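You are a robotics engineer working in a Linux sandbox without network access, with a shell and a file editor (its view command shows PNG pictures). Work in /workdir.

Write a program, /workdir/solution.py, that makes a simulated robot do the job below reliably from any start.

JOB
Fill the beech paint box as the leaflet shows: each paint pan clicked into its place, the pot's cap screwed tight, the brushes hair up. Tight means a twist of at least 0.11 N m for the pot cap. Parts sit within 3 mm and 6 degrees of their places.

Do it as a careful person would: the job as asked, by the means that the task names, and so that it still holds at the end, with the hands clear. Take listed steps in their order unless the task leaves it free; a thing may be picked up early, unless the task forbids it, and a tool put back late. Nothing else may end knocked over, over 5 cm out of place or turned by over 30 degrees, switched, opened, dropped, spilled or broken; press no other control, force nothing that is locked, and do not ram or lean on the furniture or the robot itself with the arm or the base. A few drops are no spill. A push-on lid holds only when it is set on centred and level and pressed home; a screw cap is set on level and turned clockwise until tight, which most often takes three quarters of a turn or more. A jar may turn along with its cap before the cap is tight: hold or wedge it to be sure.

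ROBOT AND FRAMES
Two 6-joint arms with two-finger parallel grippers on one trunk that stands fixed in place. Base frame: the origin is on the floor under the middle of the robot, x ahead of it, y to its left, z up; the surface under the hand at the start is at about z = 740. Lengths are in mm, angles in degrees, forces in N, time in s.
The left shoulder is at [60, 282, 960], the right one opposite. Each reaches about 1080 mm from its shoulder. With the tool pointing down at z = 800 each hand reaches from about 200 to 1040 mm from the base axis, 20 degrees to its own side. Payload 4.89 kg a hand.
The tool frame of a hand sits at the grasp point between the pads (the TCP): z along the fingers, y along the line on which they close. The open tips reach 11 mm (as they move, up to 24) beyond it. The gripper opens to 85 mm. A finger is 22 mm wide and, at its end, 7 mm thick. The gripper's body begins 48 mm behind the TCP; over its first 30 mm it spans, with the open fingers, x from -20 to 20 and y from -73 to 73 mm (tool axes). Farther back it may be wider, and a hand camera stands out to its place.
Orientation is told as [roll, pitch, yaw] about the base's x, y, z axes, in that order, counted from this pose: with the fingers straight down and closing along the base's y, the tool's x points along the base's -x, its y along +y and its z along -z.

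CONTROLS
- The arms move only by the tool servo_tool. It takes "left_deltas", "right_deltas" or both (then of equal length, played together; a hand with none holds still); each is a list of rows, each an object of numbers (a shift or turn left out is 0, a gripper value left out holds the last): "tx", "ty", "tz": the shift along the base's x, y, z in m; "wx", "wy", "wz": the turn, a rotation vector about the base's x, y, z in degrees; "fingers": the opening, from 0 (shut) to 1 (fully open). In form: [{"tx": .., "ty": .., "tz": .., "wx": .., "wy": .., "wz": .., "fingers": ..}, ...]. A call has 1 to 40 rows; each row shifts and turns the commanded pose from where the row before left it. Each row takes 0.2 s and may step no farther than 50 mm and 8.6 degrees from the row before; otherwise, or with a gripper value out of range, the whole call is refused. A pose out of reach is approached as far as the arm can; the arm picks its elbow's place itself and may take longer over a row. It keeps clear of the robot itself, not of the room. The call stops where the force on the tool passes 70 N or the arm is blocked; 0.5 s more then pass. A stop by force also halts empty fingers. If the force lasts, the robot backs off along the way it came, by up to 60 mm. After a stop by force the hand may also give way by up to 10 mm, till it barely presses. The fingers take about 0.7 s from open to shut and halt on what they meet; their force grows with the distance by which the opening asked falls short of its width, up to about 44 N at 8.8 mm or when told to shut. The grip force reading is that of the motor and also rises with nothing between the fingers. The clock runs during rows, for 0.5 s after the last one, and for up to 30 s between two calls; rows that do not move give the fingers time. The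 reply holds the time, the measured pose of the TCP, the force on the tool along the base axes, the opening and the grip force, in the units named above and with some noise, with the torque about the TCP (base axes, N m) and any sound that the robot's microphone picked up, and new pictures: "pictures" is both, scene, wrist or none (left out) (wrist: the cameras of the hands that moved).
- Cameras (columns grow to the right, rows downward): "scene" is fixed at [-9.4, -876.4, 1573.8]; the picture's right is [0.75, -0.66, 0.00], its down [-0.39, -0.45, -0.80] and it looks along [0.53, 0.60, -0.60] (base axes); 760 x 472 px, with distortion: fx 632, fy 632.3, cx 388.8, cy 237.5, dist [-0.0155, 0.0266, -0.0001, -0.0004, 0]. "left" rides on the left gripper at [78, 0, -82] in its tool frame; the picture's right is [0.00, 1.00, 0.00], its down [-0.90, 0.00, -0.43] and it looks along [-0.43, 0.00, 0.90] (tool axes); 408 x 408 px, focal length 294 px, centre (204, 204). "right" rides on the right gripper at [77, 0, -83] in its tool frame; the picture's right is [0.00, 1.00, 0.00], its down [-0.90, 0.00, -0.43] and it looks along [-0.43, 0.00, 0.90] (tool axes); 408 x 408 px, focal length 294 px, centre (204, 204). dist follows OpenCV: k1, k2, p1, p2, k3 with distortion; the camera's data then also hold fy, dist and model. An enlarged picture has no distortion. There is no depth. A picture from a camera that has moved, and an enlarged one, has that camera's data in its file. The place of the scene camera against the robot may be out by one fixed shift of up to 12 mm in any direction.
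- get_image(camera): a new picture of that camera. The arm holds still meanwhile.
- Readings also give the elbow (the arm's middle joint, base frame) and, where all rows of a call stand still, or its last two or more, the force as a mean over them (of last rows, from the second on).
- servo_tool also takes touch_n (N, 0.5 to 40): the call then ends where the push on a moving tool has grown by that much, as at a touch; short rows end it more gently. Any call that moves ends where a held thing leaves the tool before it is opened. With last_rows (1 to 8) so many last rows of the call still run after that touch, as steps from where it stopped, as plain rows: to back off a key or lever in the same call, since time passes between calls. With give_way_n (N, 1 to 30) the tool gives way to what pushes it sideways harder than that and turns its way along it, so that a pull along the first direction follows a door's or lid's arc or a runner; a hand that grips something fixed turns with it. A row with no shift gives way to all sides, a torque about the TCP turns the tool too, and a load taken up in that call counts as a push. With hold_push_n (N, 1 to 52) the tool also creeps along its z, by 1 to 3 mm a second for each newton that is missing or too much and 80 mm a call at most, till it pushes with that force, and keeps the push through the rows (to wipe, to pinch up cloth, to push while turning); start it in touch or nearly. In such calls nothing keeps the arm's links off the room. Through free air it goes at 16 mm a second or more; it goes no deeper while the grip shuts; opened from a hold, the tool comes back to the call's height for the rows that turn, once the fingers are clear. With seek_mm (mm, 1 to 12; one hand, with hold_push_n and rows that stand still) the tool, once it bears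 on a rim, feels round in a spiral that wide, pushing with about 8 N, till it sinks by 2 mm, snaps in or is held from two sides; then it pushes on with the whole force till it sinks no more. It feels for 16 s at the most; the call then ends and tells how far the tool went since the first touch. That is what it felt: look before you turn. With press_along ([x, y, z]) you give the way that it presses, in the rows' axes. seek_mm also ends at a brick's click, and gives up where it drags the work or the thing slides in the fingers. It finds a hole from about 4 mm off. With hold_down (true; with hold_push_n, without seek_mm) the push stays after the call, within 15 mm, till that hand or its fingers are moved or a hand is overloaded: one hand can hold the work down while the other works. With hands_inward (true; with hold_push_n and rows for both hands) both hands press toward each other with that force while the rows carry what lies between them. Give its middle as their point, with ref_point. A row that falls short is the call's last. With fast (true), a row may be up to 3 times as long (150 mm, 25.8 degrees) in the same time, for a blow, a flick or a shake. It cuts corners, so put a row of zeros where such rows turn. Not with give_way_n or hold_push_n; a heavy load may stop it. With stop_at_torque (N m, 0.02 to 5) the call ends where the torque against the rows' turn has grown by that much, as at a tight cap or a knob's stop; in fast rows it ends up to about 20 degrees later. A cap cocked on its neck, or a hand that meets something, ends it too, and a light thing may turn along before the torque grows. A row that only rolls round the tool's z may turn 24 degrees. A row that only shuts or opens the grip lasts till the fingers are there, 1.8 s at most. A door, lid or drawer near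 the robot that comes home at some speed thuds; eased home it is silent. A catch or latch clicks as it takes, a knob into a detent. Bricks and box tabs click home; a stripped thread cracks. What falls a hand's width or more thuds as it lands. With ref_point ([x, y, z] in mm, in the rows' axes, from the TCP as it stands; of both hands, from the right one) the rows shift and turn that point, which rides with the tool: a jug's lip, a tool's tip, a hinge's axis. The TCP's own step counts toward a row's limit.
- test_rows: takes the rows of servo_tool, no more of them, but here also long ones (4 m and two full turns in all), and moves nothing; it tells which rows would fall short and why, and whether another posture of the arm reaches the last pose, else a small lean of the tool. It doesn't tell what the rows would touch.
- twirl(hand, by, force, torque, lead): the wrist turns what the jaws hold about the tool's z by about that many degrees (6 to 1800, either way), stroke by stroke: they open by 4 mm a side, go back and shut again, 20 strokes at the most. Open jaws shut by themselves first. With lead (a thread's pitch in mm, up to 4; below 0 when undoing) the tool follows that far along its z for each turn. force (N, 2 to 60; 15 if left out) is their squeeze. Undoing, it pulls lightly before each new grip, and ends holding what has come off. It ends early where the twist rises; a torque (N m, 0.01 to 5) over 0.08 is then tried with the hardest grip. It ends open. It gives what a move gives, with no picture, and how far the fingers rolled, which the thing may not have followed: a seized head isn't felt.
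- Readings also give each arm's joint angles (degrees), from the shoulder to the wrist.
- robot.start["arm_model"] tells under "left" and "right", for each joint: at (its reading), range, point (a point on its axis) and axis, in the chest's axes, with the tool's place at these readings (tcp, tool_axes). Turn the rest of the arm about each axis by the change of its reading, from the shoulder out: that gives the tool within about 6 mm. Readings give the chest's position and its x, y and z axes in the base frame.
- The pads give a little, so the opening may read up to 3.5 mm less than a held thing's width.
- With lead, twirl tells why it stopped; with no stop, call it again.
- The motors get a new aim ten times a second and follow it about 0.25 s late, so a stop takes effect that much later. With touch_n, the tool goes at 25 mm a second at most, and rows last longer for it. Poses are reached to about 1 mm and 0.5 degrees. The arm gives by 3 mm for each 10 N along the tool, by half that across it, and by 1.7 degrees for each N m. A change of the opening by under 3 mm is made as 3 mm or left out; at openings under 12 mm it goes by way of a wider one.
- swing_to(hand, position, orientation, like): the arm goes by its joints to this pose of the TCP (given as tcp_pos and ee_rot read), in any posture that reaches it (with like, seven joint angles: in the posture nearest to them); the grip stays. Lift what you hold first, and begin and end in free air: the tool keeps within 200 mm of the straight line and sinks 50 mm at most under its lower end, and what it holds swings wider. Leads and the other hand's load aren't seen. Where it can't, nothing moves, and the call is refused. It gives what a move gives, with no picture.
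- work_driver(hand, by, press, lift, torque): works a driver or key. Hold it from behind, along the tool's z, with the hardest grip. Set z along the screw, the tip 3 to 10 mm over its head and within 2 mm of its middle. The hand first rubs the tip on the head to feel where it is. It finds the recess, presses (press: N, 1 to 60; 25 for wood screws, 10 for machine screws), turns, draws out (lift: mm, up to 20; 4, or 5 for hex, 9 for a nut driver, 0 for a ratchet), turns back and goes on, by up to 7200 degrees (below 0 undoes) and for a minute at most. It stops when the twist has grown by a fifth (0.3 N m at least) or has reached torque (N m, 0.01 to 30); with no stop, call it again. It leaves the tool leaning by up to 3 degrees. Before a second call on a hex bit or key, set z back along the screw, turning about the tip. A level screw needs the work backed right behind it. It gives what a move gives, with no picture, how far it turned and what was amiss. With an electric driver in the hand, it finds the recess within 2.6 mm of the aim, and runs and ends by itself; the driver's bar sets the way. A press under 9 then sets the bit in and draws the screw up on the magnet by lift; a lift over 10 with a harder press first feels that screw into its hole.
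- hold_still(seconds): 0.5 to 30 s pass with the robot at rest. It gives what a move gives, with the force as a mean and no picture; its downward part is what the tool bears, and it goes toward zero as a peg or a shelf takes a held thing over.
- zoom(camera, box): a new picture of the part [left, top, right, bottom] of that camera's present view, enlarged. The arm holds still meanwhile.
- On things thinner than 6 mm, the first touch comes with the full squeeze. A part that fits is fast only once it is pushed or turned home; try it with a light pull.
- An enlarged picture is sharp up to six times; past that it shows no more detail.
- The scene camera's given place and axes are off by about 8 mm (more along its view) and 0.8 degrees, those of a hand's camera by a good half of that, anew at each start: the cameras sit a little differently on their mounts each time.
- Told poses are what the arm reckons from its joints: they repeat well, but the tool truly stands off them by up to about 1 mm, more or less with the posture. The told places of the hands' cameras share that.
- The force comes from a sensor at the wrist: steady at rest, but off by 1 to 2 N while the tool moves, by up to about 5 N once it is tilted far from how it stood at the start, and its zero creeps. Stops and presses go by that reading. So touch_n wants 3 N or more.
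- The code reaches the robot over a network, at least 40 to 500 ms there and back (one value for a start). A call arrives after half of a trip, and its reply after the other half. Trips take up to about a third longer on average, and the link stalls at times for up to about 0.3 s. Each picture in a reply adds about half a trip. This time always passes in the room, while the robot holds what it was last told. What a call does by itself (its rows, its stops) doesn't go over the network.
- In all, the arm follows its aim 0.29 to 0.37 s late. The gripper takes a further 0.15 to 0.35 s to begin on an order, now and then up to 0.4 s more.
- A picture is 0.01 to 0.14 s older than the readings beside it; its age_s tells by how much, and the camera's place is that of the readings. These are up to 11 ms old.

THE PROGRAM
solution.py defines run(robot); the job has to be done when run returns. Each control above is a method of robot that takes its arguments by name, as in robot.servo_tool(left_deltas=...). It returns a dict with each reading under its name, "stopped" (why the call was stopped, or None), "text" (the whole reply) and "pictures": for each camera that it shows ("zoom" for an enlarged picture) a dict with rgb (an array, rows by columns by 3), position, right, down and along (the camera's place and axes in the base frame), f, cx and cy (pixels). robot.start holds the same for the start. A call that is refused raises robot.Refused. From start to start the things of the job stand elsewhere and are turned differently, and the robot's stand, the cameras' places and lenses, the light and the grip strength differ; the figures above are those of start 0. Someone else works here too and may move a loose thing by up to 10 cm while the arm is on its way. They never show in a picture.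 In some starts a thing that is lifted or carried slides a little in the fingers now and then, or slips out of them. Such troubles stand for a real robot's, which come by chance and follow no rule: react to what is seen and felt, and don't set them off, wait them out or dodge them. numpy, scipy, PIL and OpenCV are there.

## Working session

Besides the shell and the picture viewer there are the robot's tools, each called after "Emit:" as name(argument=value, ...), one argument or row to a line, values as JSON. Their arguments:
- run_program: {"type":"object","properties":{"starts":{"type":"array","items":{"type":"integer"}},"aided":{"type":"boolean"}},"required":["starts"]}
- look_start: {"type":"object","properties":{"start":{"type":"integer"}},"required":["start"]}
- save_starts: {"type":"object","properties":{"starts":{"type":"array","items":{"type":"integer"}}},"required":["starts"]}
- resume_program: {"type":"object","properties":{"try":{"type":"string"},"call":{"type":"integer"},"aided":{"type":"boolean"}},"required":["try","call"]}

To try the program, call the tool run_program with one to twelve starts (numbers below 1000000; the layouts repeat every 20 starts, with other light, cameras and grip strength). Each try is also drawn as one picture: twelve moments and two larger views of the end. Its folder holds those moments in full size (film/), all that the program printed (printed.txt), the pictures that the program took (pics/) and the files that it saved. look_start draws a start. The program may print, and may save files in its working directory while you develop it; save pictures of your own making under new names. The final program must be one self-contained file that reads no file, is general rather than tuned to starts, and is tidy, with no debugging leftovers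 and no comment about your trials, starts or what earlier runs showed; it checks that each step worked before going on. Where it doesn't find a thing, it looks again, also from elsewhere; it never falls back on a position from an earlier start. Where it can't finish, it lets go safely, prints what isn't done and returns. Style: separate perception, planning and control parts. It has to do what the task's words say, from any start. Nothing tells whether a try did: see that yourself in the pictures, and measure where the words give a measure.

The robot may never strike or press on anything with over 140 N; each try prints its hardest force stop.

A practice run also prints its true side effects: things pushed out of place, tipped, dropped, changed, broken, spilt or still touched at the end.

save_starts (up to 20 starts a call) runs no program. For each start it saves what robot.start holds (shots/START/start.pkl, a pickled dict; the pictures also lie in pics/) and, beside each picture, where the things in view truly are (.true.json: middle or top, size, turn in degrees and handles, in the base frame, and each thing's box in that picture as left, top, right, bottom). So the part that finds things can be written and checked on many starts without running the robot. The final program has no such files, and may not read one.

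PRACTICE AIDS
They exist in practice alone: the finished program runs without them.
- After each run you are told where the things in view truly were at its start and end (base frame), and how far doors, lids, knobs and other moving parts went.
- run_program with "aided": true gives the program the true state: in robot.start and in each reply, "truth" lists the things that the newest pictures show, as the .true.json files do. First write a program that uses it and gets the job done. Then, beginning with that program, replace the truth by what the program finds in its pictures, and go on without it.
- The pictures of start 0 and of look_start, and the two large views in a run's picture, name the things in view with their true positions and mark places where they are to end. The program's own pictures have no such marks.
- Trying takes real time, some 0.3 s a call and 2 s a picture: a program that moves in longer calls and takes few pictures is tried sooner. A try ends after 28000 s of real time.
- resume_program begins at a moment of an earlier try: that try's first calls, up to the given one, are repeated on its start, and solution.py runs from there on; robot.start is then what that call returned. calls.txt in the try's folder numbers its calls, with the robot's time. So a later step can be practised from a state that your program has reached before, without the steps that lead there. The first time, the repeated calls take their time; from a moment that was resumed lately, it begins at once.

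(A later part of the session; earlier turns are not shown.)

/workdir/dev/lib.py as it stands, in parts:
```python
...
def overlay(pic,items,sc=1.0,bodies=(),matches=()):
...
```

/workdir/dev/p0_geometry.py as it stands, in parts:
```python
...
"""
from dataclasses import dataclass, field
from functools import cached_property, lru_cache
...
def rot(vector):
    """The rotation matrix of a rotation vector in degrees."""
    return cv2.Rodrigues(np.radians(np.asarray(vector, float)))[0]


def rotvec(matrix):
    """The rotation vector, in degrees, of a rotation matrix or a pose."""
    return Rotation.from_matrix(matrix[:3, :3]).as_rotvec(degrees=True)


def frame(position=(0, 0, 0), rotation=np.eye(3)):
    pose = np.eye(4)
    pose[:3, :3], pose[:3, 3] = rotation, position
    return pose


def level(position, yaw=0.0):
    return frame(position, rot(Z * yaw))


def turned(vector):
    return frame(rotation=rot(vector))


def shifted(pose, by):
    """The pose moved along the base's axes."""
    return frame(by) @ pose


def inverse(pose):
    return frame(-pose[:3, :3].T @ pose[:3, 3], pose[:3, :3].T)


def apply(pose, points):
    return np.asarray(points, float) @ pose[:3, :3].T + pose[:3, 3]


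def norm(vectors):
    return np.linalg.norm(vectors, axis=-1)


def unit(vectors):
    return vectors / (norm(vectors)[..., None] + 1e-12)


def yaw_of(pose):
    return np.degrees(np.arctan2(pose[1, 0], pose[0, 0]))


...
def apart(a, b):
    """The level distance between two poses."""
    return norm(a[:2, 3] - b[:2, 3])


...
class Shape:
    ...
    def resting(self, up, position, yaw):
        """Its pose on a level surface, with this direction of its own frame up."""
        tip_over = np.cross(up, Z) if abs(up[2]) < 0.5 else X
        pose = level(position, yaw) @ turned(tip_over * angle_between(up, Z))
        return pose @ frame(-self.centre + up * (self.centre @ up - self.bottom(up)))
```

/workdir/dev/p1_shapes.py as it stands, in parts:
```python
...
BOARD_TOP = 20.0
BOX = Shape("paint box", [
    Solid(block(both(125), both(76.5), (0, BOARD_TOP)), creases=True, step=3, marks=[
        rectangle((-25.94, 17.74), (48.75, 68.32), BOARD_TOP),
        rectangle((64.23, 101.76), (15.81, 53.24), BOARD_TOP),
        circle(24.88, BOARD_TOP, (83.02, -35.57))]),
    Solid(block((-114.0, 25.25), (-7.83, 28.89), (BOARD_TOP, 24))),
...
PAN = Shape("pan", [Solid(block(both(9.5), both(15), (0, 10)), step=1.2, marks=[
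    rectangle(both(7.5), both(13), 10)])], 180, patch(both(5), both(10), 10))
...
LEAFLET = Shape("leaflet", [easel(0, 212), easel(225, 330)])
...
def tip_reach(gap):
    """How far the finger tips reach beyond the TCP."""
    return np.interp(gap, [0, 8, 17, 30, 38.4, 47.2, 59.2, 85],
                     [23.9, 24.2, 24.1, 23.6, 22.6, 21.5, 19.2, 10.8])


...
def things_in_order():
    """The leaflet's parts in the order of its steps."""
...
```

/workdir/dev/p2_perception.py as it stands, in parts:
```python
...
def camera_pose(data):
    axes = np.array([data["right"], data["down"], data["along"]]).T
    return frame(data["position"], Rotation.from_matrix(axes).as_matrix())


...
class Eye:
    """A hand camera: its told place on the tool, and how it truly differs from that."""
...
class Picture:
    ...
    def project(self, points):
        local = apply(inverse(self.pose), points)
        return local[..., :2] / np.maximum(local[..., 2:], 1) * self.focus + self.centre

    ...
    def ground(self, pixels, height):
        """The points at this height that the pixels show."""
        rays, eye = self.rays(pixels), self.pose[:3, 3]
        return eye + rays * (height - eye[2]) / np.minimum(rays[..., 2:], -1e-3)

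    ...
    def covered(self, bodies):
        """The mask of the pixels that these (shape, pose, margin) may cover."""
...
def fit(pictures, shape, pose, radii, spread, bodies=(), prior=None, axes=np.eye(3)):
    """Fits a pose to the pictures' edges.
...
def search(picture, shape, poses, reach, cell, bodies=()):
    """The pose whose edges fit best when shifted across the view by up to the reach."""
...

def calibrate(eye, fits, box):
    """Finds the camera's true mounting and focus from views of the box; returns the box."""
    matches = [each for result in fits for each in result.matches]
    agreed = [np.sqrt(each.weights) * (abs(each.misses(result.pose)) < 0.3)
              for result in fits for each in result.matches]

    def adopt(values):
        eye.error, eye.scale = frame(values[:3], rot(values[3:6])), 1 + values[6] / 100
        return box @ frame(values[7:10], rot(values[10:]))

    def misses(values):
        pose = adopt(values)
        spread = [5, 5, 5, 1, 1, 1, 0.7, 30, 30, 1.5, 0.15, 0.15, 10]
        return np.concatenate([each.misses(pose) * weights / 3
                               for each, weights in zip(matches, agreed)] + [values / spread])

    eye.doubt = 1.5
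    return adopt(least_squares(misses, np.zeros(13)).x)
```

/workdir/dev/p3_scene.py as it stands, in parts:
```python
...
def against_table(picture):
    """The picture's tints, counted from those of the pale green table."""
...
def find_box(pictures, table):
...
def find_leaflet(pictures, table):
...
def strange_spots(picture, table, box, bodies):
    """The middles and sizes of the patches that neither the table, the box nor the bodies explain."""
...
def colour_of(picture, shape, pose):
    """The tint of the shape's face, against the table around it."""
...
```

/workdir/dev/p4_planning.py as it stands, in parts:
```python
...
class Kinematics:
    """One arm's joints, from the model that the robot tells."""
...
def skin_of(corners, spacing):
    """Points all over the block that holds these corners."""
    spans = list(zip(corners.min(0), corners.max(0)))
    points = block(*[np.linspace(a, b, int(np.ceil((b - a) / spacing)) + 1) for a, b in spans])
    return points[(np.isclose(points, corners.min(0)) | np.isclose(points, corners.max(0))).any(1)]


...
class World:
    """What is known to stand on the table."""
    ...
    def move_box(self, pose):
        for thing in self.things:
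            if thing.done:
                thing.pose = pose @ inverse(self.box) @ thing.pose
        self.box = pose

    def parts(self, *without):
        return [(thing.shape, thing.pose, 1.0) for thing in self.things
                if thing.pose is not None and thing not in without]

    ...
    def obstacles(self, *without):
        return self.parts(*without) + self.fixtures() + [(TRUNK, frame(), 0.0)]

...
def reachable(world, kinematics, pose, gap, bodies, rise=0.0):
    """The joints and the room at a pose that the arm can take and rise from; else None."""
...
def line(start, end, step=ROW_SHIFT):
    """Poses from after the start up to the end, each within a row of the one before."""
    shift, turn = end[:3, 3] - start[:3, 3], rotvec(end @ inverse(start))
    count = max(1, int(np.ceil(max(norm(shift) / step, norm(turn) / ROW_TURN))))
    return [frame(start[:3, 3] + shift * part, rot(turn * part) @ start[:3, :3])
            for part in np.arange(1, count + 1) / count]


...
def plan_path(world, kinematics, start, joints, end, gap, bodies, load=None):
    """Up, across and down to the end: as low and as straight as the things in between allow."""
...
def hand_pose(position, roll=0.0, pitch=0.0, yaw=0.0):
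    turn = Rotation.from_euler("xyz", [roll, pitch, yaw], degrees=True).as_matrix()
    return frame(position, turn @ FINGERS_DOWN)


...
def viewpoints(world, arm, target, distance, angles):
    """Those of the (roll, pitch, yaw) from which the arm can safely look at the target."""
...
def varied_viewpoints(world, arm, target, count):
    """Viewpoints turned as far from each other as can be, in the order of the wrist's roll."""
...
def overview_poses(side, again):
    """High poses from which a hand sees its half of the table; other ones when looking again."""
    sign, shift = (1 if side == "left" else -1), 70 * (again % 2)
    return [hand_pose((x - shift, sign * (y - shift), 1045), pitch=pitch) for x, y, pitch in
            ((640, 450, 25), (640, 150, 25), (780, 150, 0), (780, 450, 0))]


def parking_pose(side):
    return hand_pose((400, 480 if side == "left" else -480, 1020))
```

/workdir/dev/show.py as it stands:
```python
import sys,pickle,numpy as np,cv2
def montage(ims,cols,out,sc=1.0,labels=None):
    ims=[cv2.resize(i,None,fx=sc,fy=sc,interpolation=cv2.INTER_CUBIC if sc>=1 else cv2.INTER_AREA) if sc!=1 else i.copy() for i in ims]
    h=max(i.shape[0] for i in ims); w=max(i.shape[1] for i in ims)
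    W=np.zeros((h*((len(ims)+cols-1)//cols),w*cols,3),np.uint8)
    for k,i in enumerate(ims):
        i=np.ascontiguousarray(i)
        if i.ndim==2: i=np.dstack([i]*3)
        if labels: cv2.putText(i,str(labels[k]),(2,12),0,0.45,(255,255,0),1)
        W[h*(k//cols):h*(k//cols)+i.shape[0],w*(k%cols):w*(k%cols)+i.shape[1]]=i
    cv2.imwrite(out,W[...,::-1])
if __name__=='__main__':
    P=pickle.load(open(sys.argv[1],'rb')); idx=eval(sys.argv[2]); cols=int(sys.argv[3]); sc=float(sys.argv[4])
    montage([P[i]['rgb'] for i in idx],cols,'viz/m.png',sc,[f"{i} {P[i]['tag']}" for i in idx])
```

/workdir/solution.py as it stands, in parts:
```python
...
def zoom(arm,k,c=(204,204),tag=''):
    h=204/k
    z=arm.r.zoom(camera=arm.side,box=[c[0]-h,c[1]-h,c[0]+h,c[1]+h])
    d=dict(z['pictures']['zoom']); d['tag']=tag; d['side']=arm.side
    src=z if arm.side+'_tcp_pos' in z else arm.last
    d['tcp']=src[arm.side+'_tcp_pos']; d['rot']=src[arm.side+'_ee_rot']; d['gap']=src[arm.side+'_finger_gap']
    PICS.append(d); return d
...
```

```bash
cd /workdir; cat >> dev/p3_scene.py <<'EOF'


def colour_gap(a, b):
    """How unlike two tints are; strong colours vary more from camera to camera."""
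    a, b = np.asarray(a), np.asarray(b)
    strength = norm(b[:2])
    return norm((a - b) / [0.04 + 0.09 * strength, 0.09 + 0.1 * strength, 0.22])


@dataclass
class Sighting:
    shape: Shape
    pose: np.ndarray
    quality: float
    tint: np.ndarray    # None where its coloured face is turned away


def sighting(picture, shape, poses, reach, spread, bodies):
    """Looks for the shape at these poses, give or take the reach."""
    score, pose = search(picture, shape, poses, reach, 0.7, [picture.hand, *bodies])
    middle = apply(pose, shape.centre)
    height = apply(poses[0], shape.centre)[2]
    pose = shifted(pose, picture.ground(picture.project(middle), height) - middle)
    result = fit([picture], shape, pose, (1.5, 1.0, 0.7), spread, bodies)
    shows_face = shape is not PAN or result.pose[2, 2] > 0.7
    return Sighting(shape, result.pose, (score + result.support) / 2,
                    colour_of(picture, shape, result.pose) if shows_face else None)


def recognise(picture, spot, shapes, support, bodies, tumbled):
    """What lies at the spot: the shape and pose that fit best, upright unless it may have tumbled."""
    found = []
    for shape in shapes:
        ups = [Z, *TUMBLES[shape.kind]] if tumbled else [Z]
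        for up in ups:
            period = shape.period if abs(up[2]) else 360
            poses = [shape.resting(up, (0, 0, support), yaw) for yaw in range(0, period or 1, 6)]
            height = apply(poses[0], shape.centre)[2]
            place = picture.ground(picture.project(spot), height) * [1, 1, 0]
            spread = (8, 8, 4, 5, 5, 8) if tumbled else (8, 8, 1, 0.3, 0.3, 8)
            found.append(sighting(picture, shape, [shifted(pose, place) for pose in poses], 13,
                                  spread, bodies))
    return sorted(found, key=lambda each: -each.quality)


def long_patches(picture, tint, height, bodies):
    """The middles and yaws of the patches of this tint that are shaped like a brush's handle."""
    seen = against_table(picture)[..., :2]
    alike = (unit(seen) @ unit(np.array(tint[:2])) > 0.95) & (norm(seen) > 0.45 * norm(tint[:2]))
    alike &= ~picture.covered([picture.hand, *bodies])
    count, labels = cv2.connectedComponents(
        cv2.morphologyEx(np.uint8(alike), cv2.MORPH_CLOSE, np.ones((3, 3))))
    for label in range(1, count):
        points = picture.ground(np.argwhere(labels == label)[:, ::-1], height)
        if len(points) > 40:
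            _, spread, axes = np.linalg.svd(points - points.mean(0), full_matrices=False)
            if 55 < np.ptp(points @ axes[0]) < 125 and spread[0] > 4 * spread[1]:
                yield points.mean(0), np.degrees(np.arctan2(axes[0, 1], axes[0, 0]))


def recognise_brush(picture, shape, middle, yaw, bodies):
    poses = [level(middle, yaw + way + turn) @ turned(Y * 90) @ frame(-44 * Z)
             for way in (0, 180) for turn in (-4, -2, 0, 2, 4)]
    return sighting(picture, shape, poses, 16, (8, 8, 8, 3, 3, 5), bodies)


def assign(sightings, things):
    """Pairs things with the sightings that have their shape and colour."""
    costs = np.full((len(things), len(sightings)), 99.0)
    for (i, thing), (j, seen) in product(enumerate(things), enumerate(sightings)):
        if seen.shape is thing.shape:
            costs[i, j] = 3.0 if seen.tint is None else colour_gap(seen.tint, thing.tint)
            costs[i, j] += 0 if thing.pose is None else 0.5
    return [(things[i], sightings[j])
            for i, j in zip(*linear_sum_assignment(np.minimum(costs, 4))) if costs[i, j] < 4]
EOF
python3 - <<'EOF'
s=open('/workdir/dev/p1_shapes.py').read()
s=s.replace('''TRUNK =''','''TUMBLES = {"pan": (-Z, X, Y), "eraser": (Y,), "dish": (-Z,), "pot": (X,), "cap": (-Z,)}
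TRUNK =''')
open('/workdir/dev/p1_shapes.py','w').write(s)
s=open('/workdir/dev/p2_perception.py').read()
i=s.index('def calibrate')
s=s[:i]+'''def calibrate(eye, fits, box, height_doubt):
    """Finds the camera's true mounting and focus from views of the box.

    Returns the box's pose and the worst view's mean miss.
    """
    matches = [each for result in fits for each in result.matches]
    agreed = [np.sqrt(each.weights) * (abs(each.misses(result.pose)) < 0.3)
              for result in fits for each in result.matches]
    spread = np.array([5, 5, 5, 1, 1, 1, 0.7, 30, 30, height_doubt, 0.15, 0.15, 10])

    def misses(values):
        eye.error, eye.scale = frame(values[:3], rot(values[3:6])), 1 + values[6] / 100
        pose = box @ frame(values[7:10], rot(values[10:]))
        return [each.misses(pose) * weights for each, weights in zip(matches, agreed)]

    values = least_squares(lambda values: np.r_[np.concatenate(misses(values)) / 3,
                                                values / spread], np.zeros(13)).x
    worst = max(norm(each) / (norm(weights) + 1) for each, weights in zip(misses(values), agreed))
    eye.doubt = 1.5
    return box @ frame(values[7:10], rot(values[10:])), worst
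'''
s=s.replace('''def calibrate(eye, fits, box, height_doubt):''','''def agreed_matches(result):
    """The fit's matches, without those that it doesn't bear out."""
    return [replace(each, weights=each.weights * (abs(each.misses(result.pose)) < 0.3))
            for each in result.matches]


def calibrate(eye, matches, box, height_doubt):''')
s=s.replace('''    matches = [each for result in fits for each in result.matches]
    agreed = [np.sqrt(each.weights) * (abs(each.misses(result.pose)) < 0.3)
              for result in fits for each in result.matches]
''','''    agreed = [np.sqrt(each.weights) for each in matches]
''')
open('/workdir/dev/p2_perception.py','w').write(s)
s=open('/workdir/dev/p0_geometry.py').read()
s=s.replace('import dataclass, field','import dataclass, field, replace')
open('/workdir/dev/p0_geometry.py','w').write(s)
EOF
cat > dev/p5_control.py <<'EOF'


# ======================================================================================
# Control
# ======================================================================================

OPEN = 85.0


class Trouble(Exception):
    """A step did not work out; it may be tried again."""


class Arm:
    """One arm with its gripper and camera."""

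    def __init__(self, robot, side):
        self.robot, self.side = robot, side
        self.kinematics = Kinematics(robot.start, side)
        self.read(robot.start)
        picture = robot.start["pictures"][side]
        self.eye = Eye(inverse(self.pose) @ camera_pose(picture))
        self.wide = Picture(picture, self.eye, self.gap)
        self.busy = True    # not parked
        self.table = None   # the table's height as this arm reckons it
        self.thing = None   # what it holds, and that thing's pose in the tool frame
        self.held = None

    def read(self, reply):
        self.pose = hand_pose(reply[self.side + "_tcp_pos"], *reply[self.side + "_ee_rot"])
        self.joints = np.array(reply[self.side + "_joint angles"])[self.kinematics.live]
        self.gap = reply[self.side + "_finger_gap"]
        self.stopped, self.heard = reply["stopped"] or "", str(reply.get("heard", ""))

    def send(self, rows, **options):
        self.read(self.robot.servo_tool(**{self.side + "_deltas": rows}, **options))
        if self.thing and "left the tool" in self.stopped:
            raise Trouble("it slipped out of the fingers")

    def move(self, poses, gap=None, **options):
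        """Goes through the poses; unless it is feeling its way, it has to arrive."""
        rows = []
        for before, after in zip([self.pose, *poses], poses):
            step = np.r_[(after[:3, 3] - before[:3, 3]) / 1000, rotvec(after @ inverse(before))]
            rows.append(dict(zip(("tx", "ty", "tz", "wx", "wy", "wz"), map(float, step))))
        if gap is not None:
            rows[0]["fingers"] = float(gap / OPEN)
        for first in range(0, len(rows), 40):
            self.send(rows[first:first + 40], **options)
            if self.stopped:
                break
        miss = inverse(self.pose) @ poses[-1]
        if not options and (norm(miss[:3, 3]) > 8 or norm(rotvec(miss)) > 4):
            raise Trouble("the arm did not get where it was sent")

    def go(self, pose, gap=None):
        self.move(line(self.pose, pose), gap)

    def feel(self, pose, force=4.0, step=4.0):
        """Goes slowly toward the pose; tells whether it met something."""
        self.move(line(self.pose, pose, step), touch_n=force)
        return bool(self.stopped)

    def fingers(self, gap):
        self.send([{"fingers": float(gap / OPEN)}])

    def look(self, point=None, width=None):
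        """A picture of the whole view, or of a field of that width around the point."""
        size = self.wide.size
        middle, half = size / 2, size[0] / 2
        if point is not None:
            local = apply(inverse(self.pose @ self.eye.mount @ self.eye.error), point)
            half = np.clip(self.wide.focus * width / 2 / local[2], half / 6, half)
            middle = np.clip(middle + self.wide.focus * local[:2] / local[2], half, size - half)
        box = [float(edge) for edge in (*(middle - half), *(middle + half))]
        reply = self.robot.zoom(camera=self.side, box=box)
        return Picture(reply["pictures"]["zoom"], self.eye, self.gap)

    @property
    def load(self):
        """Points on what it holds, in the tool frame."""
        if self.thing is None:
            return None
        return apply(self.held, skin_of(self.thing.shape.corners, 12))


class Mover:
    """Takes the arms from place to place without touching anything."""

    def __init__(self, world, arms):
        self.world, self.arms = world, arms

    def other(self, arm):
        return self.arms[arm is self.arms[0]]

    def travel(self, arm, pose, gap=None):
        widest = arm.gap if gap is None else max(gap, arm.gap)
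        path = plan_path(self.world, arm.kinematics, arm.pose, arm.joints, pose, widest,
                         self.world.obstacles(arm.thing), arm.load)
        if path is None:
            raise Trouble("there is no clear way for the arm")
        arm.busy = True
        arm.move(path, gap)

    def park(self, arm):
        if arm.busy:
            self.travel(arm, parking_pose(arm.side))
            arm.busy = False

    def send(self, arm, pose, gap=None):
        """Gets the other arm out of the way, and this one to the pose."""
        self.park(self.other(arm))
        self.travel(arm, pose, gap)


class Scout:
    """Moves the cameras about to learn where everything is."""

    def __init__(self, world, mover):
        self.world, self.mover, self.arms = world, mover, mover.arms
        self.sweeps = 0

    def sweep(self):
        """Takes each arm in turn over its half of the table, with a picture from each stop."""
        self.sweeps += 1
        for arm in sorted(self.arms, key=lambda arm: not arm.busy):
            if arm.thing is None:
                poses = overview_poses(arm.side, self.sweeps // 3)
                for pose in poses[::1 if apart(poses[0], arm.pose) < apart(poses[-1], arm.pose) else -1]:
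                    self.mover.send(arm, pose, OPEN)
                    yield arm, arm.look()

    def survey(self):
        world, pictures = self.world, []
        for arm in self.arms:
            arm.go(hand_pose((*arm.pose[:2, 3], max(1045, arm.pose[2, 3]))))
        for _ in range(4):
            pictures += [picture for _, picture in self.sweep()]
            world.box = find_box(pictures, world.table)
            world.leaflet = find_leaflet(pictures, world.table)
            if world.box is not None and world.leaflet is not None:
                break
        else:
            raise Trouble("the paint box or its leaflet is not to be seen")
        for arm in sorted(self.arms, key=lambda arm: not arm.busy):
            self.calibrate(arm)
        world.table = np.mean([arm.table for arm in self.arms])
        world.leaflet = find_leaflet(pictures, world.table)
        self.take_stock()

    def view_box(self, arm):
        """Fits the box to what the arm sees from afar; None if it is not about where it was."""
        world = self.world
        wide = arm.look()
        poses = [world.box @ turned(Z * yaw) for yaw in range(-6, 7, 2)]
        _, pose = search(wide, BOX, poses, 25, 2.5, [wide.hand])
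        spread, bodies = (15, 15, 5, 1, 1, 4), world.parts()
        pose = fit([wide], BOX, pose, (5, 3, 2), spread, bodies).pose
        pictures = [wide] + [arm.look(apply(pose, (x, 0, BOARD_TOP)), 190) for x in (-55, 55)]
        result = fit(pictures, BOX, pose, (1.5, 0.8, 0.5), spread, bodies)
        return result if result.support > 0.5 else None

    def calibrate(self, arm):
        """Learns the camera's true mounting from views of the box, and its height by a touch."""
        world = self.world
        for _ in range(3):
            matches = []
            for pose in varied_viewpoints(world, arm, apply(world.box, BOX.centre), 5):
                self.mover.send(arm, pose, OPEN)
                result = self.view_box(arm)
                if result is None:
                    self.find_box_again()
                    break
                matches += agreed_matches(result)
            else:
                box = level((*result.pose[:2, 3], world.table), yaw_of(result.pose))
                box, worst = calibrate(arm.eye, matches, box, 3.0)
                world.box = level(box[:3, 3], yaw_of(box))
                if worst < 0.8:
                    box = level((*box[:2, 3], self.touch_board(arm)), yaw_of(box))
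                    if abs(box[2, 3] - world.box[2, 3]) < 5:
                        world.box = calibrate(arm.eye, matches, box, 0.2)[0]
                    arm.table = world.box[2, 3]
                    return
        raise Trouble("the cameras cannot be calibrated")

    def touch_board(self, arm):
        """The table's height, from a touch of the shut fingers on the box's bare wood."""
        world = self.world
        spot = apply(world.box, (47, -8, BOARD_TOP + tip_reach(0)))
        poses = [hand_pose(spot + 22 * Z, yaw=yaw) for yaw in range(-150, 151, 30)]
        options = [(reachable(world, arm.kinematics, pose, 0, world.obstacles()), pose)
                   for pose in poses]
        _, above = min([(abs(found[0] - arm.joints).max(), pose) for found, pose in options if found],
                       key=lambda option: option[0])
        self.mover.send(arm, above, 0)
        arm.feel(shifted(above, -30 * Z))
        height = arm.pose[2, 3] - tip_reach(0) - BOARD_TOP
        arm.go(shifted(above, 30 * Z))
        return height

    def find_box_again(self):
        for _ in range(3):
            box = find_box([picture for _, picture in self.sweep()], self.world.table)
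            if box is not None:
                self.world.move_box(box)
                return
        raise Trouble("the paint box is not to be seen")

    def notice(self, arm, picture, things, bodies, tumbled=False):
        """Zooms in on whatever in the picture the bodies don't explain, to see what it is."""
        world, found = self.world, []
        shapes = list({thing.shape: None for thing in things if thing.shape.radius < 50})

        def explained(point):
            return any(norm(apply(seen.pose, seen.shape.centre) - point) < 14 for seen in found)

        def keep(candidates):
            for seen in candidates:
                if seen.quality > 0.42 and assign([seen], things):
                    found.append(seen)
                    return

        for brush in things:
            if brush.shape.radius > 50:
                for middle, yaw in long_patches(picture, brush.tint, world.table + 16, bodies):
                    keep([recognise_brush(arm.look(middle, 200), brush.shape, middle, yaw, [])])
        bodies = bodies + [(seen.shape, seen.pose, 22 if not tumbled else 3) for seen in found]
        for spot, size in strange_spots(picture, world.table, world.box, bodies) if shapes else ():
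            if size < 90 and not explained(spot):
                keep(recognise(arm.look(spot, 100), spot, shapes, arm.table, [], tumbled))
        return found

    def take_stock(self):
        """Sweeps the table for the things whose places are not known."""
        world, found = self.world, []
        wanted = [thing for thing in world.things if thing.pose is None]
        for arm, picture in self.sweep():
            known = [(shape, pose, 5.0) for shape, pose, _ in world.parts()]
            known += [(seen.shape, seen.pose, 22 if seen.shape.radius > 50 else 5) for seen in found]
            found += self.notice(arm, picture, wanted,
                                 known + [(BOX, world.box, 5), (LEAFLET, world.leaflet, 5)])
            if len(assign(found, wanted)) == len(wanted):
                break
        for thing, seen in assign(found, wanted):
            self.record(thing, seen.pose)

    def record(self, thing, pose):
        thing.pose = pose
EOF
cat > dev/debug.py <<'EOF'


# ---- development only ----
import pickle as _pk, time as _tm, traceback as _tb
np.set_printoptions(precision=2,suppress=True,linewidth=200)
PICS=[]; TAG=['']
def P6(T): return np.r_[T[:3,3],rotvec(T)]
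_look=Arm.look
def _look2(self,point=None,width=None):
    p=_look(self,point,width); p.index=len(PICS)
    PICS.append(dict(rgb=p.rgb.astype(np.uint8),told=p.told,f=p.told_focus,centre=p.centre,gap=p.gap,side=self.side,mount=self.eye.mount,error=self.eye.error,scale=self.eye.scale,doubt=self.eye.doubt,tag=TAG[0],tcp=self.pose,point=point,held=self.held,thing=self.thing and self.thing.name,box=WORLD[0].box if WORLD else None))
    return p
Arm.look=_look2
WORLD=[]
_winit=World.__init__
def _winit2(self,*a,**k): _winit(self,*a,**k); WORLD[:]=[self]
World.__init__=_winit2
CLOCK=[0,None]
_read=Arm.read
def _read2(self,reply):
    _read(self,reply); CLOCK[0]=reply['clock']; CLOCK[1]=reply; self.reply=reply
Arm.read=_read2
def log(*a): print(f'[{CLOCK[0]:.0f}s p{len(PICS)}]',*a,flush=True)
def brief(arm,tag=''):
    r=arm.reply; s=arm.side
    log(tag,r[s+'_tcp_pos'],r[s+'_ee_rot'],'F',r[s+'_wrist_force'],'M',r[s+'_moment'],'gap',r[s+'_finger_gap'],r[s+'_grip_force'],'|',(r['stopped'] or '')[:160],{k:v for k,v in r.items() if not k.startswith(('left','right','chest','clock','text','pictures','truth','stopped','arm_model'))})
def dump():
    w=WORLD[0]
    _pk.dump(dict(pics=PICS,box=w.box,leaflet=w.leaflet,table=w.table,things={t.name:t.pose for t in w.things}),open('data.pkl','wb'))
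EOF
cat > dev/exp1.py <<'EOF'
_cal=calibrate
def calibrate(eye,m,box,d):
    r=_cal(eye,m,box,d); log('calib',P6(eye.error),round(eye.scale,4),'box',P6(r[0]),'worst',round(r[1],2)); return r
_rec=recognise
def recognise(*a):
    r=_rec(*a); log('rec',a[1],[(s.shape.kind,round(s.quality,2)) for s in r[:2]],r[0].tint); return r
_recb=recognise_brush
def recognise_brush(*a):
    s=_recb(*a); log('recb',s.shape.kind,round(s.quality,2),s.tint,P6(s.pose)); return s
def run(robot):
    world=World(things_in_order()); arms=[Arm(robot,s) for s in ('left','right')]
    mover=Mover(world,arms); scout=Scout(world,mover)
    try:
        scout.survey()
        log('tables',[a.table for a in arms],'cpu',_tm.process_time())
        for t in world.things: log(t.name,None if t.pose is None else (apply(t.pose,t.shape.centre),round(yaw_of(t.pose),1)))
        arm=arms[1]
        for t in [min(world.things[:12],key=lambda t:norm(t.pose[:2,3]-[550,0]) if t.pose is not None else 1e9)]+world.things[12:]:
            TAG[0]=t.name; c=apply(t.pose,t.shape.centre)
            V=list(viewpoints(world,arm,c,215,[(0,0,y) for y in (-130,-90,-40,0,50,90,130)]))
            for pose,_ in V[::max(1,len(V)//3)]:
                mover.send(arm,pose,OPEN); arm.look(c,2*t.shape.radius+14)
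                if t.shape.radius>50: arm.look(apply(t.pose,Z*15),50); arm.look(apply(t.pose,Z*108),60)
    finally: dump()
EOF
cat > dev/build.sh <<'EOF'
#!/bin/bash
# build.sh [extra files...]: concatenates the parts (and extras) into solution.py
cd /workdir; cat dev/p[0-9]_*.py "$@" > solution.py; python3 -m py_compile solution.py && wc -l solution.py
EOF
chmod +x dev/build.sh; dev/build.sh dev/debug.py dev/exp1.py
```

```text
1452 solution.py
```

Emit:
run_program(
  starts=[0,4],
  aided=true,
)

```text
start 0: the program ran to its end; ended at 293 s after 171 calls; force stops 0; side effects: none; picture: runs/008_start0/film.png
truly, at the start (base frame, mm): beech paint box middle [682.0, 7.0, 763.0], turned 101.0 degrees; red paintbrush middle [752.0, -280.0, 756.0], turned -176.0 degrees; green paintbrush middle [801.0, -273.0, 756.0], turned 8.0 degrees; mixing dish middle [656.0, -218.0, 748.0], turned -136.0 degrees; square water pot middle [884.0, -345.0, 762.0], turned 105.0 degrees; block eraser middle [572.0, -172.0, 748.0], turned 151.0 degrees; yellow paint pan middle [846.0, 403.0, 745.0], turned 40.0 degrees; orange paint pan middle [778.0, 237.0, 745.0], turned 154.0 degrees; red paint pan middle [849.0, 102.0, 745.0], turned 100.0 degrees; pink paint pan middle [561.0, 240.0, 745.0], turned 120.0 degrees; purple paint pan middle [717.0, 228.0, 745.0], turned -91.0 degrees; blue paint pan middle [778.0, 305.0, 745.0], turned -109.0 degrees; teal paint pan middle [563.0, 421.0, 745.0], turned -152.0 degrees; green paint pan middle [922.0, 288.0, 745.0], turned 117.0 degrees; beige paint pan middle [639.0, 231.0, 745.0], turned 33.0 degrees; brown paint pan middle [816.0, -19.0, 745.0], turned -4.0 degrees
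truly, at the end (base frame, mm): beech paint box middle [682.0, 7.0, 763.0], turned 101.0 degrees; red paintbrush middle [752.0, -280.0, 756.0], turned -176.0 degrees; green paintbrush middle [801.0, -273.0, 756.0], turned 8.0 degrees; mixing dish middle [656.0, -218.0, 748.0], turned -136.0 degrees; square water pot middle [884.0, -345.0, 762.0], turned 105.0 degrees; block eraser middle [572.0, -172.0, 748.0], turned 151.0 degrees; yellow paint pan middle [846.0, 403.0, 745.0], turned 40.0 degrees; orange paint pan middle [778.0, 237.0, 745.0], turned 154.0 degrees; red paint pan middle [849.0, 102.0, 745.0], turned 100.0 degrees; pink paint pan middle [561.0, 240.0, 745.0], turned 120.0 degrees; purple paint pan middle [717.0, 228.0, 745.0], turned -91.0 degrees; blue paint pan middle [778.0, 305.0, 745.0], turned -109.0 degrees; teal paint pan middle [563.0, 421.0, 745.0], turned -152.0 degrees; green paint pan middle [922.0, 288.0, 745.0], turned 117.0 degrees; beige paint pan middle [639.0, 231.0, 745.0], turned 33.0 degrees; brown paint pan middle [816.0, -19.0, 745.0], turned -4.0 degrees
0.64)), ('eraser', np.float64(0.4))] [-0.16  0.56 -0.68]
[121s p52] rec [850.77 103.23 749.83] [('pan', np.float64(0.58)), ('eraser', np.float64(0.49))] [-0.62  1.05 -0.55]
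[121s p53] rec [846.11 404.29 749.83] [('pan', np.float64(0.67)), ('eraser', np.float64(0.33))] [ 0.56  1.58 -0.26]
[121s p54] rec [922.37 289.85 749.83] [('pan', np.float64(0.58)), ('eraser', np.float64(0.48))] [ 0.52 -0.01 -0.63]
[136s p57] rec [ 594.95 -333.69  749.83] [('cap', np.float64(0.75)), ('eraser', np.float64(0.23))] [-0.05 -0.63 -0.19]
[136s p58] rec [ 661.79 -213.25  749.83] [('dish', np.float64(0.6)), ('eraser', np.float64(0.31))] [-0.05  0.01  0.26]
[142s p60] recb red brush 0.7 [-0.43  0.71 -0.83] [ 746.34 -217.36  752.17   64.76   71.91  -65.31]
[142s p61] recb green brush 0.61 [ 0.1  -0.1  -0.71] [ 788.14 -210.32  760.49   65.68   73.07  -65.25]
[142s p62] rec [ 572.24 -170.25  749.83] [('eraser', np.float64(0.76)), ('pan', np.float64(0.41))] [-0.27  0.35 -0.02]
[146s p64] rec [ 892.01 -356.12  749.83] [('pot', np.float64(0.57)), ('eraser', np.float64(0.38))] [-0.04 -0.1   0.28]
[146s p64] tables [np.float64(740.4885427184847), np.float64(739.1676932010924)] cpu 10.196739234
[146s p64] yellow pan (array([845.8 , 403.96, 745.  ]), np.float64(40.4))
[146s p64] orange pan (array([778.59, 237.1 , 745.31]), np.float64(154.3))
[146s p64] red pan (array([850.43, 102.56, 745.1 ]), np.float64(99.6))
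[146s p64] pink pan (array([562.56, 239.91, 745.07]), np.float64(120.9))
[146s p64] purple pan (array([717.48, 228.42, 745.19]), np.float64(89.4))
[146s p64] blue pan (array([778.32, 305.13, 745.32]), np.float64(71.1))
[146s p64] teal pan (array([564.14, 421.16, 745.46]), np.float64(27.8))
[146s p64] green pan (array([922.29, 288.84, 745.16]), np.float64(117.6))
[146s p64] beige pan (array([640.58, 230.82, 744.96]), np.float64(32.9))
[146s p64] brown pan (array([817.11, -19.36, 745.2 ]), np.float64(176.0))
[146s p64] grey pan (array([750.31, 189.4 , 745.14]), np.float64(76.6))
[146s p64] black pan (array([720.17, 341.98, 745.14]), np.float64(18.6))
[146s p64] eraser (array([ 572.46, -169.78,  746.96]), np.float64(150.4))
[146s p64] dish (array([ 660.89, -217.18,  748.41]), np.float64(0.2))
[146s p64] pot (array([ 880.94, -343.77,  760.9 ]), np.float64(13.7))
[146s p64] cap (array([ 594.96, -333.8 ,  746.04]), np.float64(-1.2))
[146s p64] red brush (array([ 752.9 , -282.53,  752.41]), np.float64(-134.2))
[146s p64] green brush (array([ 794.21, -274.02,  759.27]), np.float64(126.3))

start 4: the program ran to its end; ended at 284 s after 170 calls; force stops 0; side effects: none; picture: runs/008_start4/film.png
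truly, at the start (base frame, mm): beech paint box middle [458.0, 16.0, 763.0], turned -16.0 degrees; red paintbrush middle [524.0, -232.0, 756.0], turned 177.0 degrees; green paintbrush middle [572.0, -231.0, 756.0], turned 1.0 degrees; mixing dish middle [440.0, -148.0, 748.0], turned 131.0 degrees; square water pot middle [425.0, -226.0, 762.0], turned 17.0 degrees; block eraser middle [529.0, -413.0, 748.0], turned -22.0 degrees; yellow paint pan middle [639.0, 433.0, 745.0], turned -120.0 degrees; orange paint pan middle [524.0, 170.0, 745.0], turned 52.0 degrees; red paint pan middle [581.0, 515.0, 745.0], turned -16.0 degrees; pink paint pan middle [680.0, 255.0, 745.0], turned 175.0 degrees; purple paint pan middle [582.0, 468.0, 745.0], turned 102.0 degrees; blue paint pan middle [579.0, 184.0, 745.0], turned -115.0 degrees; teal paint pan middle [640.0, -3.0, 745.0], turned 10.0 degrees; green paint pan middle [472.0, 225.0, 745.0], turned -134.0 degrees; beige paint pan middle [743.0, 236.0, 745.0], turned 66.0 degrees; brown paint pan middle [818.0, 263.0, 745.0], turned 121.0 degrees
truly, at the end (base frame, mm): beech paint box middle [458.0, 16.0, 763.0], turned -16.0 degrees; red paintbrush middle [524.0, -232.0, 756.0], turned 177.0 degrees; green paintbrush middle [572.0, -231.0, 756.0], turned 1.0 degrees; mixing dish middle [440.0, -148.0, 748.0], turned 131.0 degrees; square water pot middle [425.0, -226.0, 762.0], turned 17.0 degrees; yellow paint pan middle [639.0, 433.0, 745.0], turned -120.0 degrees; red paint pan middle [581.0, 515.0, 745.0], turned -16.0 degrees; pink paint pan middle [680.0, 255.0, 745.0], turned 175.0 degrees; purple paint pan middle [582.0, 468.0, 745.0], turned 102.0 degrees; blue paint pan middle [579.0, 184.0, 745.0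], turned -115.0 degrees; teal paint pan middle [640.0, -3.0, 745.0], turned 10.0 degrees; green paint pan middle [472.0, 225.0, 745.0], turned -134.0 degrees; beige paint pan middle [743.0, 236.0, 745.0], turned 66.0 degrees; brown paint pan middle [818.0, 263.0, 745.0], turned 121.0 degrees; pot cap middle [562.0, -342.0, 747.0], turned -175.0 degrees; brush rest middle [548.0, -219.0, 748.0], turned -91.0 degrees
loat64(0.62)), ('eraser', np.float64(0.4))] [-0.54  0.34 -0.01]
[115s p50] rec [743.07 235.2  750.34] [('pan', np.float64(0.55)), ('eraser', np.float64(0.45))] [ 0.05  0.65 -0.07]
[122s p52] rec [691.66  -9.41 750.34] [('pan', np.float64(0.58)), ('eraser', np.float64(0.47))] [-0.07 -0.1  -0.16]
[122s p53] rec [817.75 262.01 750.34] [('pan', np.float64(0.66)), ('eraser', np.float64(0.52))] [-0.16  0.63 -0.75]
[133s p56] recb red brush 0.72 [-0.5   0.82 -0.69] [ 525.01 -165.67  753.56   69.32   69.07  -70.29]
[133s p57] recb green brush 0.66 [ 0.29 -0.25 -0.78] [ 572.6  -263.52  756.22  -68.29   69.82   68.4 ]
[133s p58] rec [ 415.37 -213.08  750.34] [('pot', np.float64(0.65)), ('eraser', np.float64(0.39))] [-0.04 -0.12  0.3 ]
[133s p59] rec [ 528.77 -414.01  750.34] [('eraser', np.float64(0.55)), ('pan', np.float64(0.31))] [-0.27  0.35 -0.02]
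[133s p60] rec [ 562.67 -342.29  750.34] [('cap', np.float64(0.72)), ('pan', np.float64(0.24))] [-0.05 -0.61 -0.14]
[140s p62] rec [ 438.11 -148.22  750.34] [('dish', np.float64(0.66)), ('cap', np.float64(0.33))] [-0.05  0.    0.26]
[140s p62] tables [np.float64(740.7802761111507), np.float64(739.9090875331717)] cpu 9.113480326
[140s p62] yellow pan (array([640.15, 432.41, 745.89]), np.float64(60.4))
[140s p62] orange pan (array([524.6 , 168.31, 745.51]), np.float64(52.2))
[140s p62] red pan (array([581.58, 513.68, 745.89]), np.float64(164.2))
[140s p62] pink pan (array([680.37, 254.65, 745.71]), np.float64(175.7))
[140s p62] purple pan (array([583.19, 467.08, 745.75]), np.float64(102.0))
[140s p62] blue pan (array([579.12, 182.41, 745.6 ]), np.float64(65.2))
[140s p62] teal pan (array([641.74,  -4.04, 746.01]), np.float64(9.9))
[140s p62] green pan (array([474.01, 223.48, 745.87]), np.float64(46.6))
[140s p62] beige pan (array([743.32, 235.75, 745.59]), np.float64(66.7))
[140s p62] brown pan (array([818.02, 261.99, 745.67]), np.float64(121.0))
[140s p62] grey pan (array([692.15,  -9.8 , 745.45]), np.float64(28.4))
[140s p62] black pan (array([554.14, 288.53, 745.45]), np.float64(96.7))
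[140s p62] eraser (array([ 530.98, -414.59,  747.83]), np.float64(157.0))
[140s p62] dish (array([ 440.34, -148.31,  748.15]), np.float64(-0.1))
[140s p62] pot (array([ 425.14, -225.85,  761.09]), np.float64(16.9))
[140s p62] cap (array([ 562.74, -342.55,  746.85]), np.float64(0.5))
[140s p62] red brush (array([ 524.23, -231.16,  753.94]), np.float64(-146.2))
[140s p62] green brush (array([ 574.01, -199.53,  756.31]), np.float64(96.9))
```

```bash
cd /workdir; grep calib runs/008_start*/printed.txt; cat >> dev/lib.py <<'EOF'
def load_run(name):
    D=pickle.load(open(f'/workdir/runs/{name}/data.pkl','rb')); out=[]
    for d in D['pics']:
        T=d['told']; e=Eye(d['mount'],d['error'],d['scale'],d['doubt'])
        p=Picture(dict(rgb=d['rgb'],position=T[:3,3],right=T[:3,0],down=T[:3,1],along=T[:3,2],f=d['f'],cx=d['centre'][0]+.5,cy=d['centre'][1]+.5),e,d['gap'])
        p.d=d; p.tag=d['tag']; out.append(p)
    return D,out
SH={t.name:t.shape for t in things_in_order()}
EOF
cat > dev/t12.py <<'EOF'
exec(open('dev/lib.py').read())
D,P=load_run('008_start0'); ims=[];lab=[]
for i in (57,58,60,61,62,63):
    ims.append(overlay(P[i-1] if i<63 else P[63],[(SH[n],T) for n,T in D['things'].items()])); lab.append(i)
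for i,p in enumerate(P):
    if p.tag and len(ims)<24 and (i%2==0): ims.append(overlay(p,[(SH[p.tag],D['things'][p.tag])])); lab.append(f'{i} {p.tag}')
montage(ims,6,'viz/m.png',0.66,lab); print([(i,p.tag) for i,p in enumerate(P) if p.tag])
EOF
python3 dev/t12.py
```

```text
runs/008_start0/printed.txt:[58s p23] calib [0.92 3.18 4.94 0.28 0.91 0.57] 1.0014 box [682.52   8.52 739.     0.5   -0.17 100.16] worst 0.48
runs/008_start0/printed.txt:[68s p23] calib [0.93 3.11 5.55 0.27 0.91 0.57] 0.9988 box [682.52   8.51 739.17   0.5   -0.19 100.17] worst 0.48
runs/008_start0/printed.txt:[98s p38] calib [-1.    6.7  -4.41  0.53  0.11 -0.72] 1.0012 box [682.9    7.27 740.58   0.13  -0.03 101.19] worst 0.19
runs/008_start0/printed.txt:[106s p38] calib [-0.97  6.76 -4.86  0.54  0.11 -0.72] 1.0029 box [682.9    7.26 740.49   0.13  -0.03 101.19] worst 0.19
runs/008_start4/printed.txt:[61s p23] calib [ 3.92 -3.55  9.85  0.4   0.01  0.29] 1.0009 box [458.88  15.25 739.65   0.03  -0.19 -16.53] worst 0.35
runs/008_start4/printed.txt:[70s p23] calib [ 4.06 -3.71 10.74  0.38 -0.    0.21] 0.9969 box [458.85  15.21 739.91   0.02  -0.2  -16.46] worst 0.36
runs/008_start4/printed.txt:[96s p38] calib [ 0.52  1.98  8.24  0.07 -0.71 -0.47] 0.9968 box [458.22  14.67 740.88  -0.04  -0.17 -16.07] worst 0.24
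runs/008_start4/printed.txt:[104s p38] calib [ 0.57  2.03  7.78  0.08 -0.72 -0.48] 0.9986 box [458.23  14.67 740.78  -0.04  -0.17 -16.05] worst 0.23
[(64, 'pink pan'), (65, 'pink pan'), (66, 'pink pan'), (67, 'eraser'), (68, 'eraser'), (69, 'eraser'), (70, 'eraser'), (71, 'dish'), (72, 'dish'), (73, 'dish'), (74, 'dish'), (75, 'pot'), (76, 'pot'), (77, 'pot'), (78, 'pot'), (79, 'cap'), (80, 'cap'), (81, 'cap'), (82, 'cap'), (83, 'red brush'), (84, 'red brush'), (85, 'red brush'), (86, 'red brush'), (87, 'red brush'), (88, 'red brush'), (89, 'red brush'), (90, 'red brush'), (91, 'red brush'), (92, 'red brush'), (93, 'red brush'), (94, 'red brush'), (95, 'green brush'), (96, 'green brush'), (97, 'green brush'), (98, 'green brush'), (99, 'green brush'), (100, 'green brush'), (101, 'green brush'), (102, 'green brush'), (103, 'green brush'), (104, 'green brush'), (105, 'green brush'), (106, 'green brush')]
```

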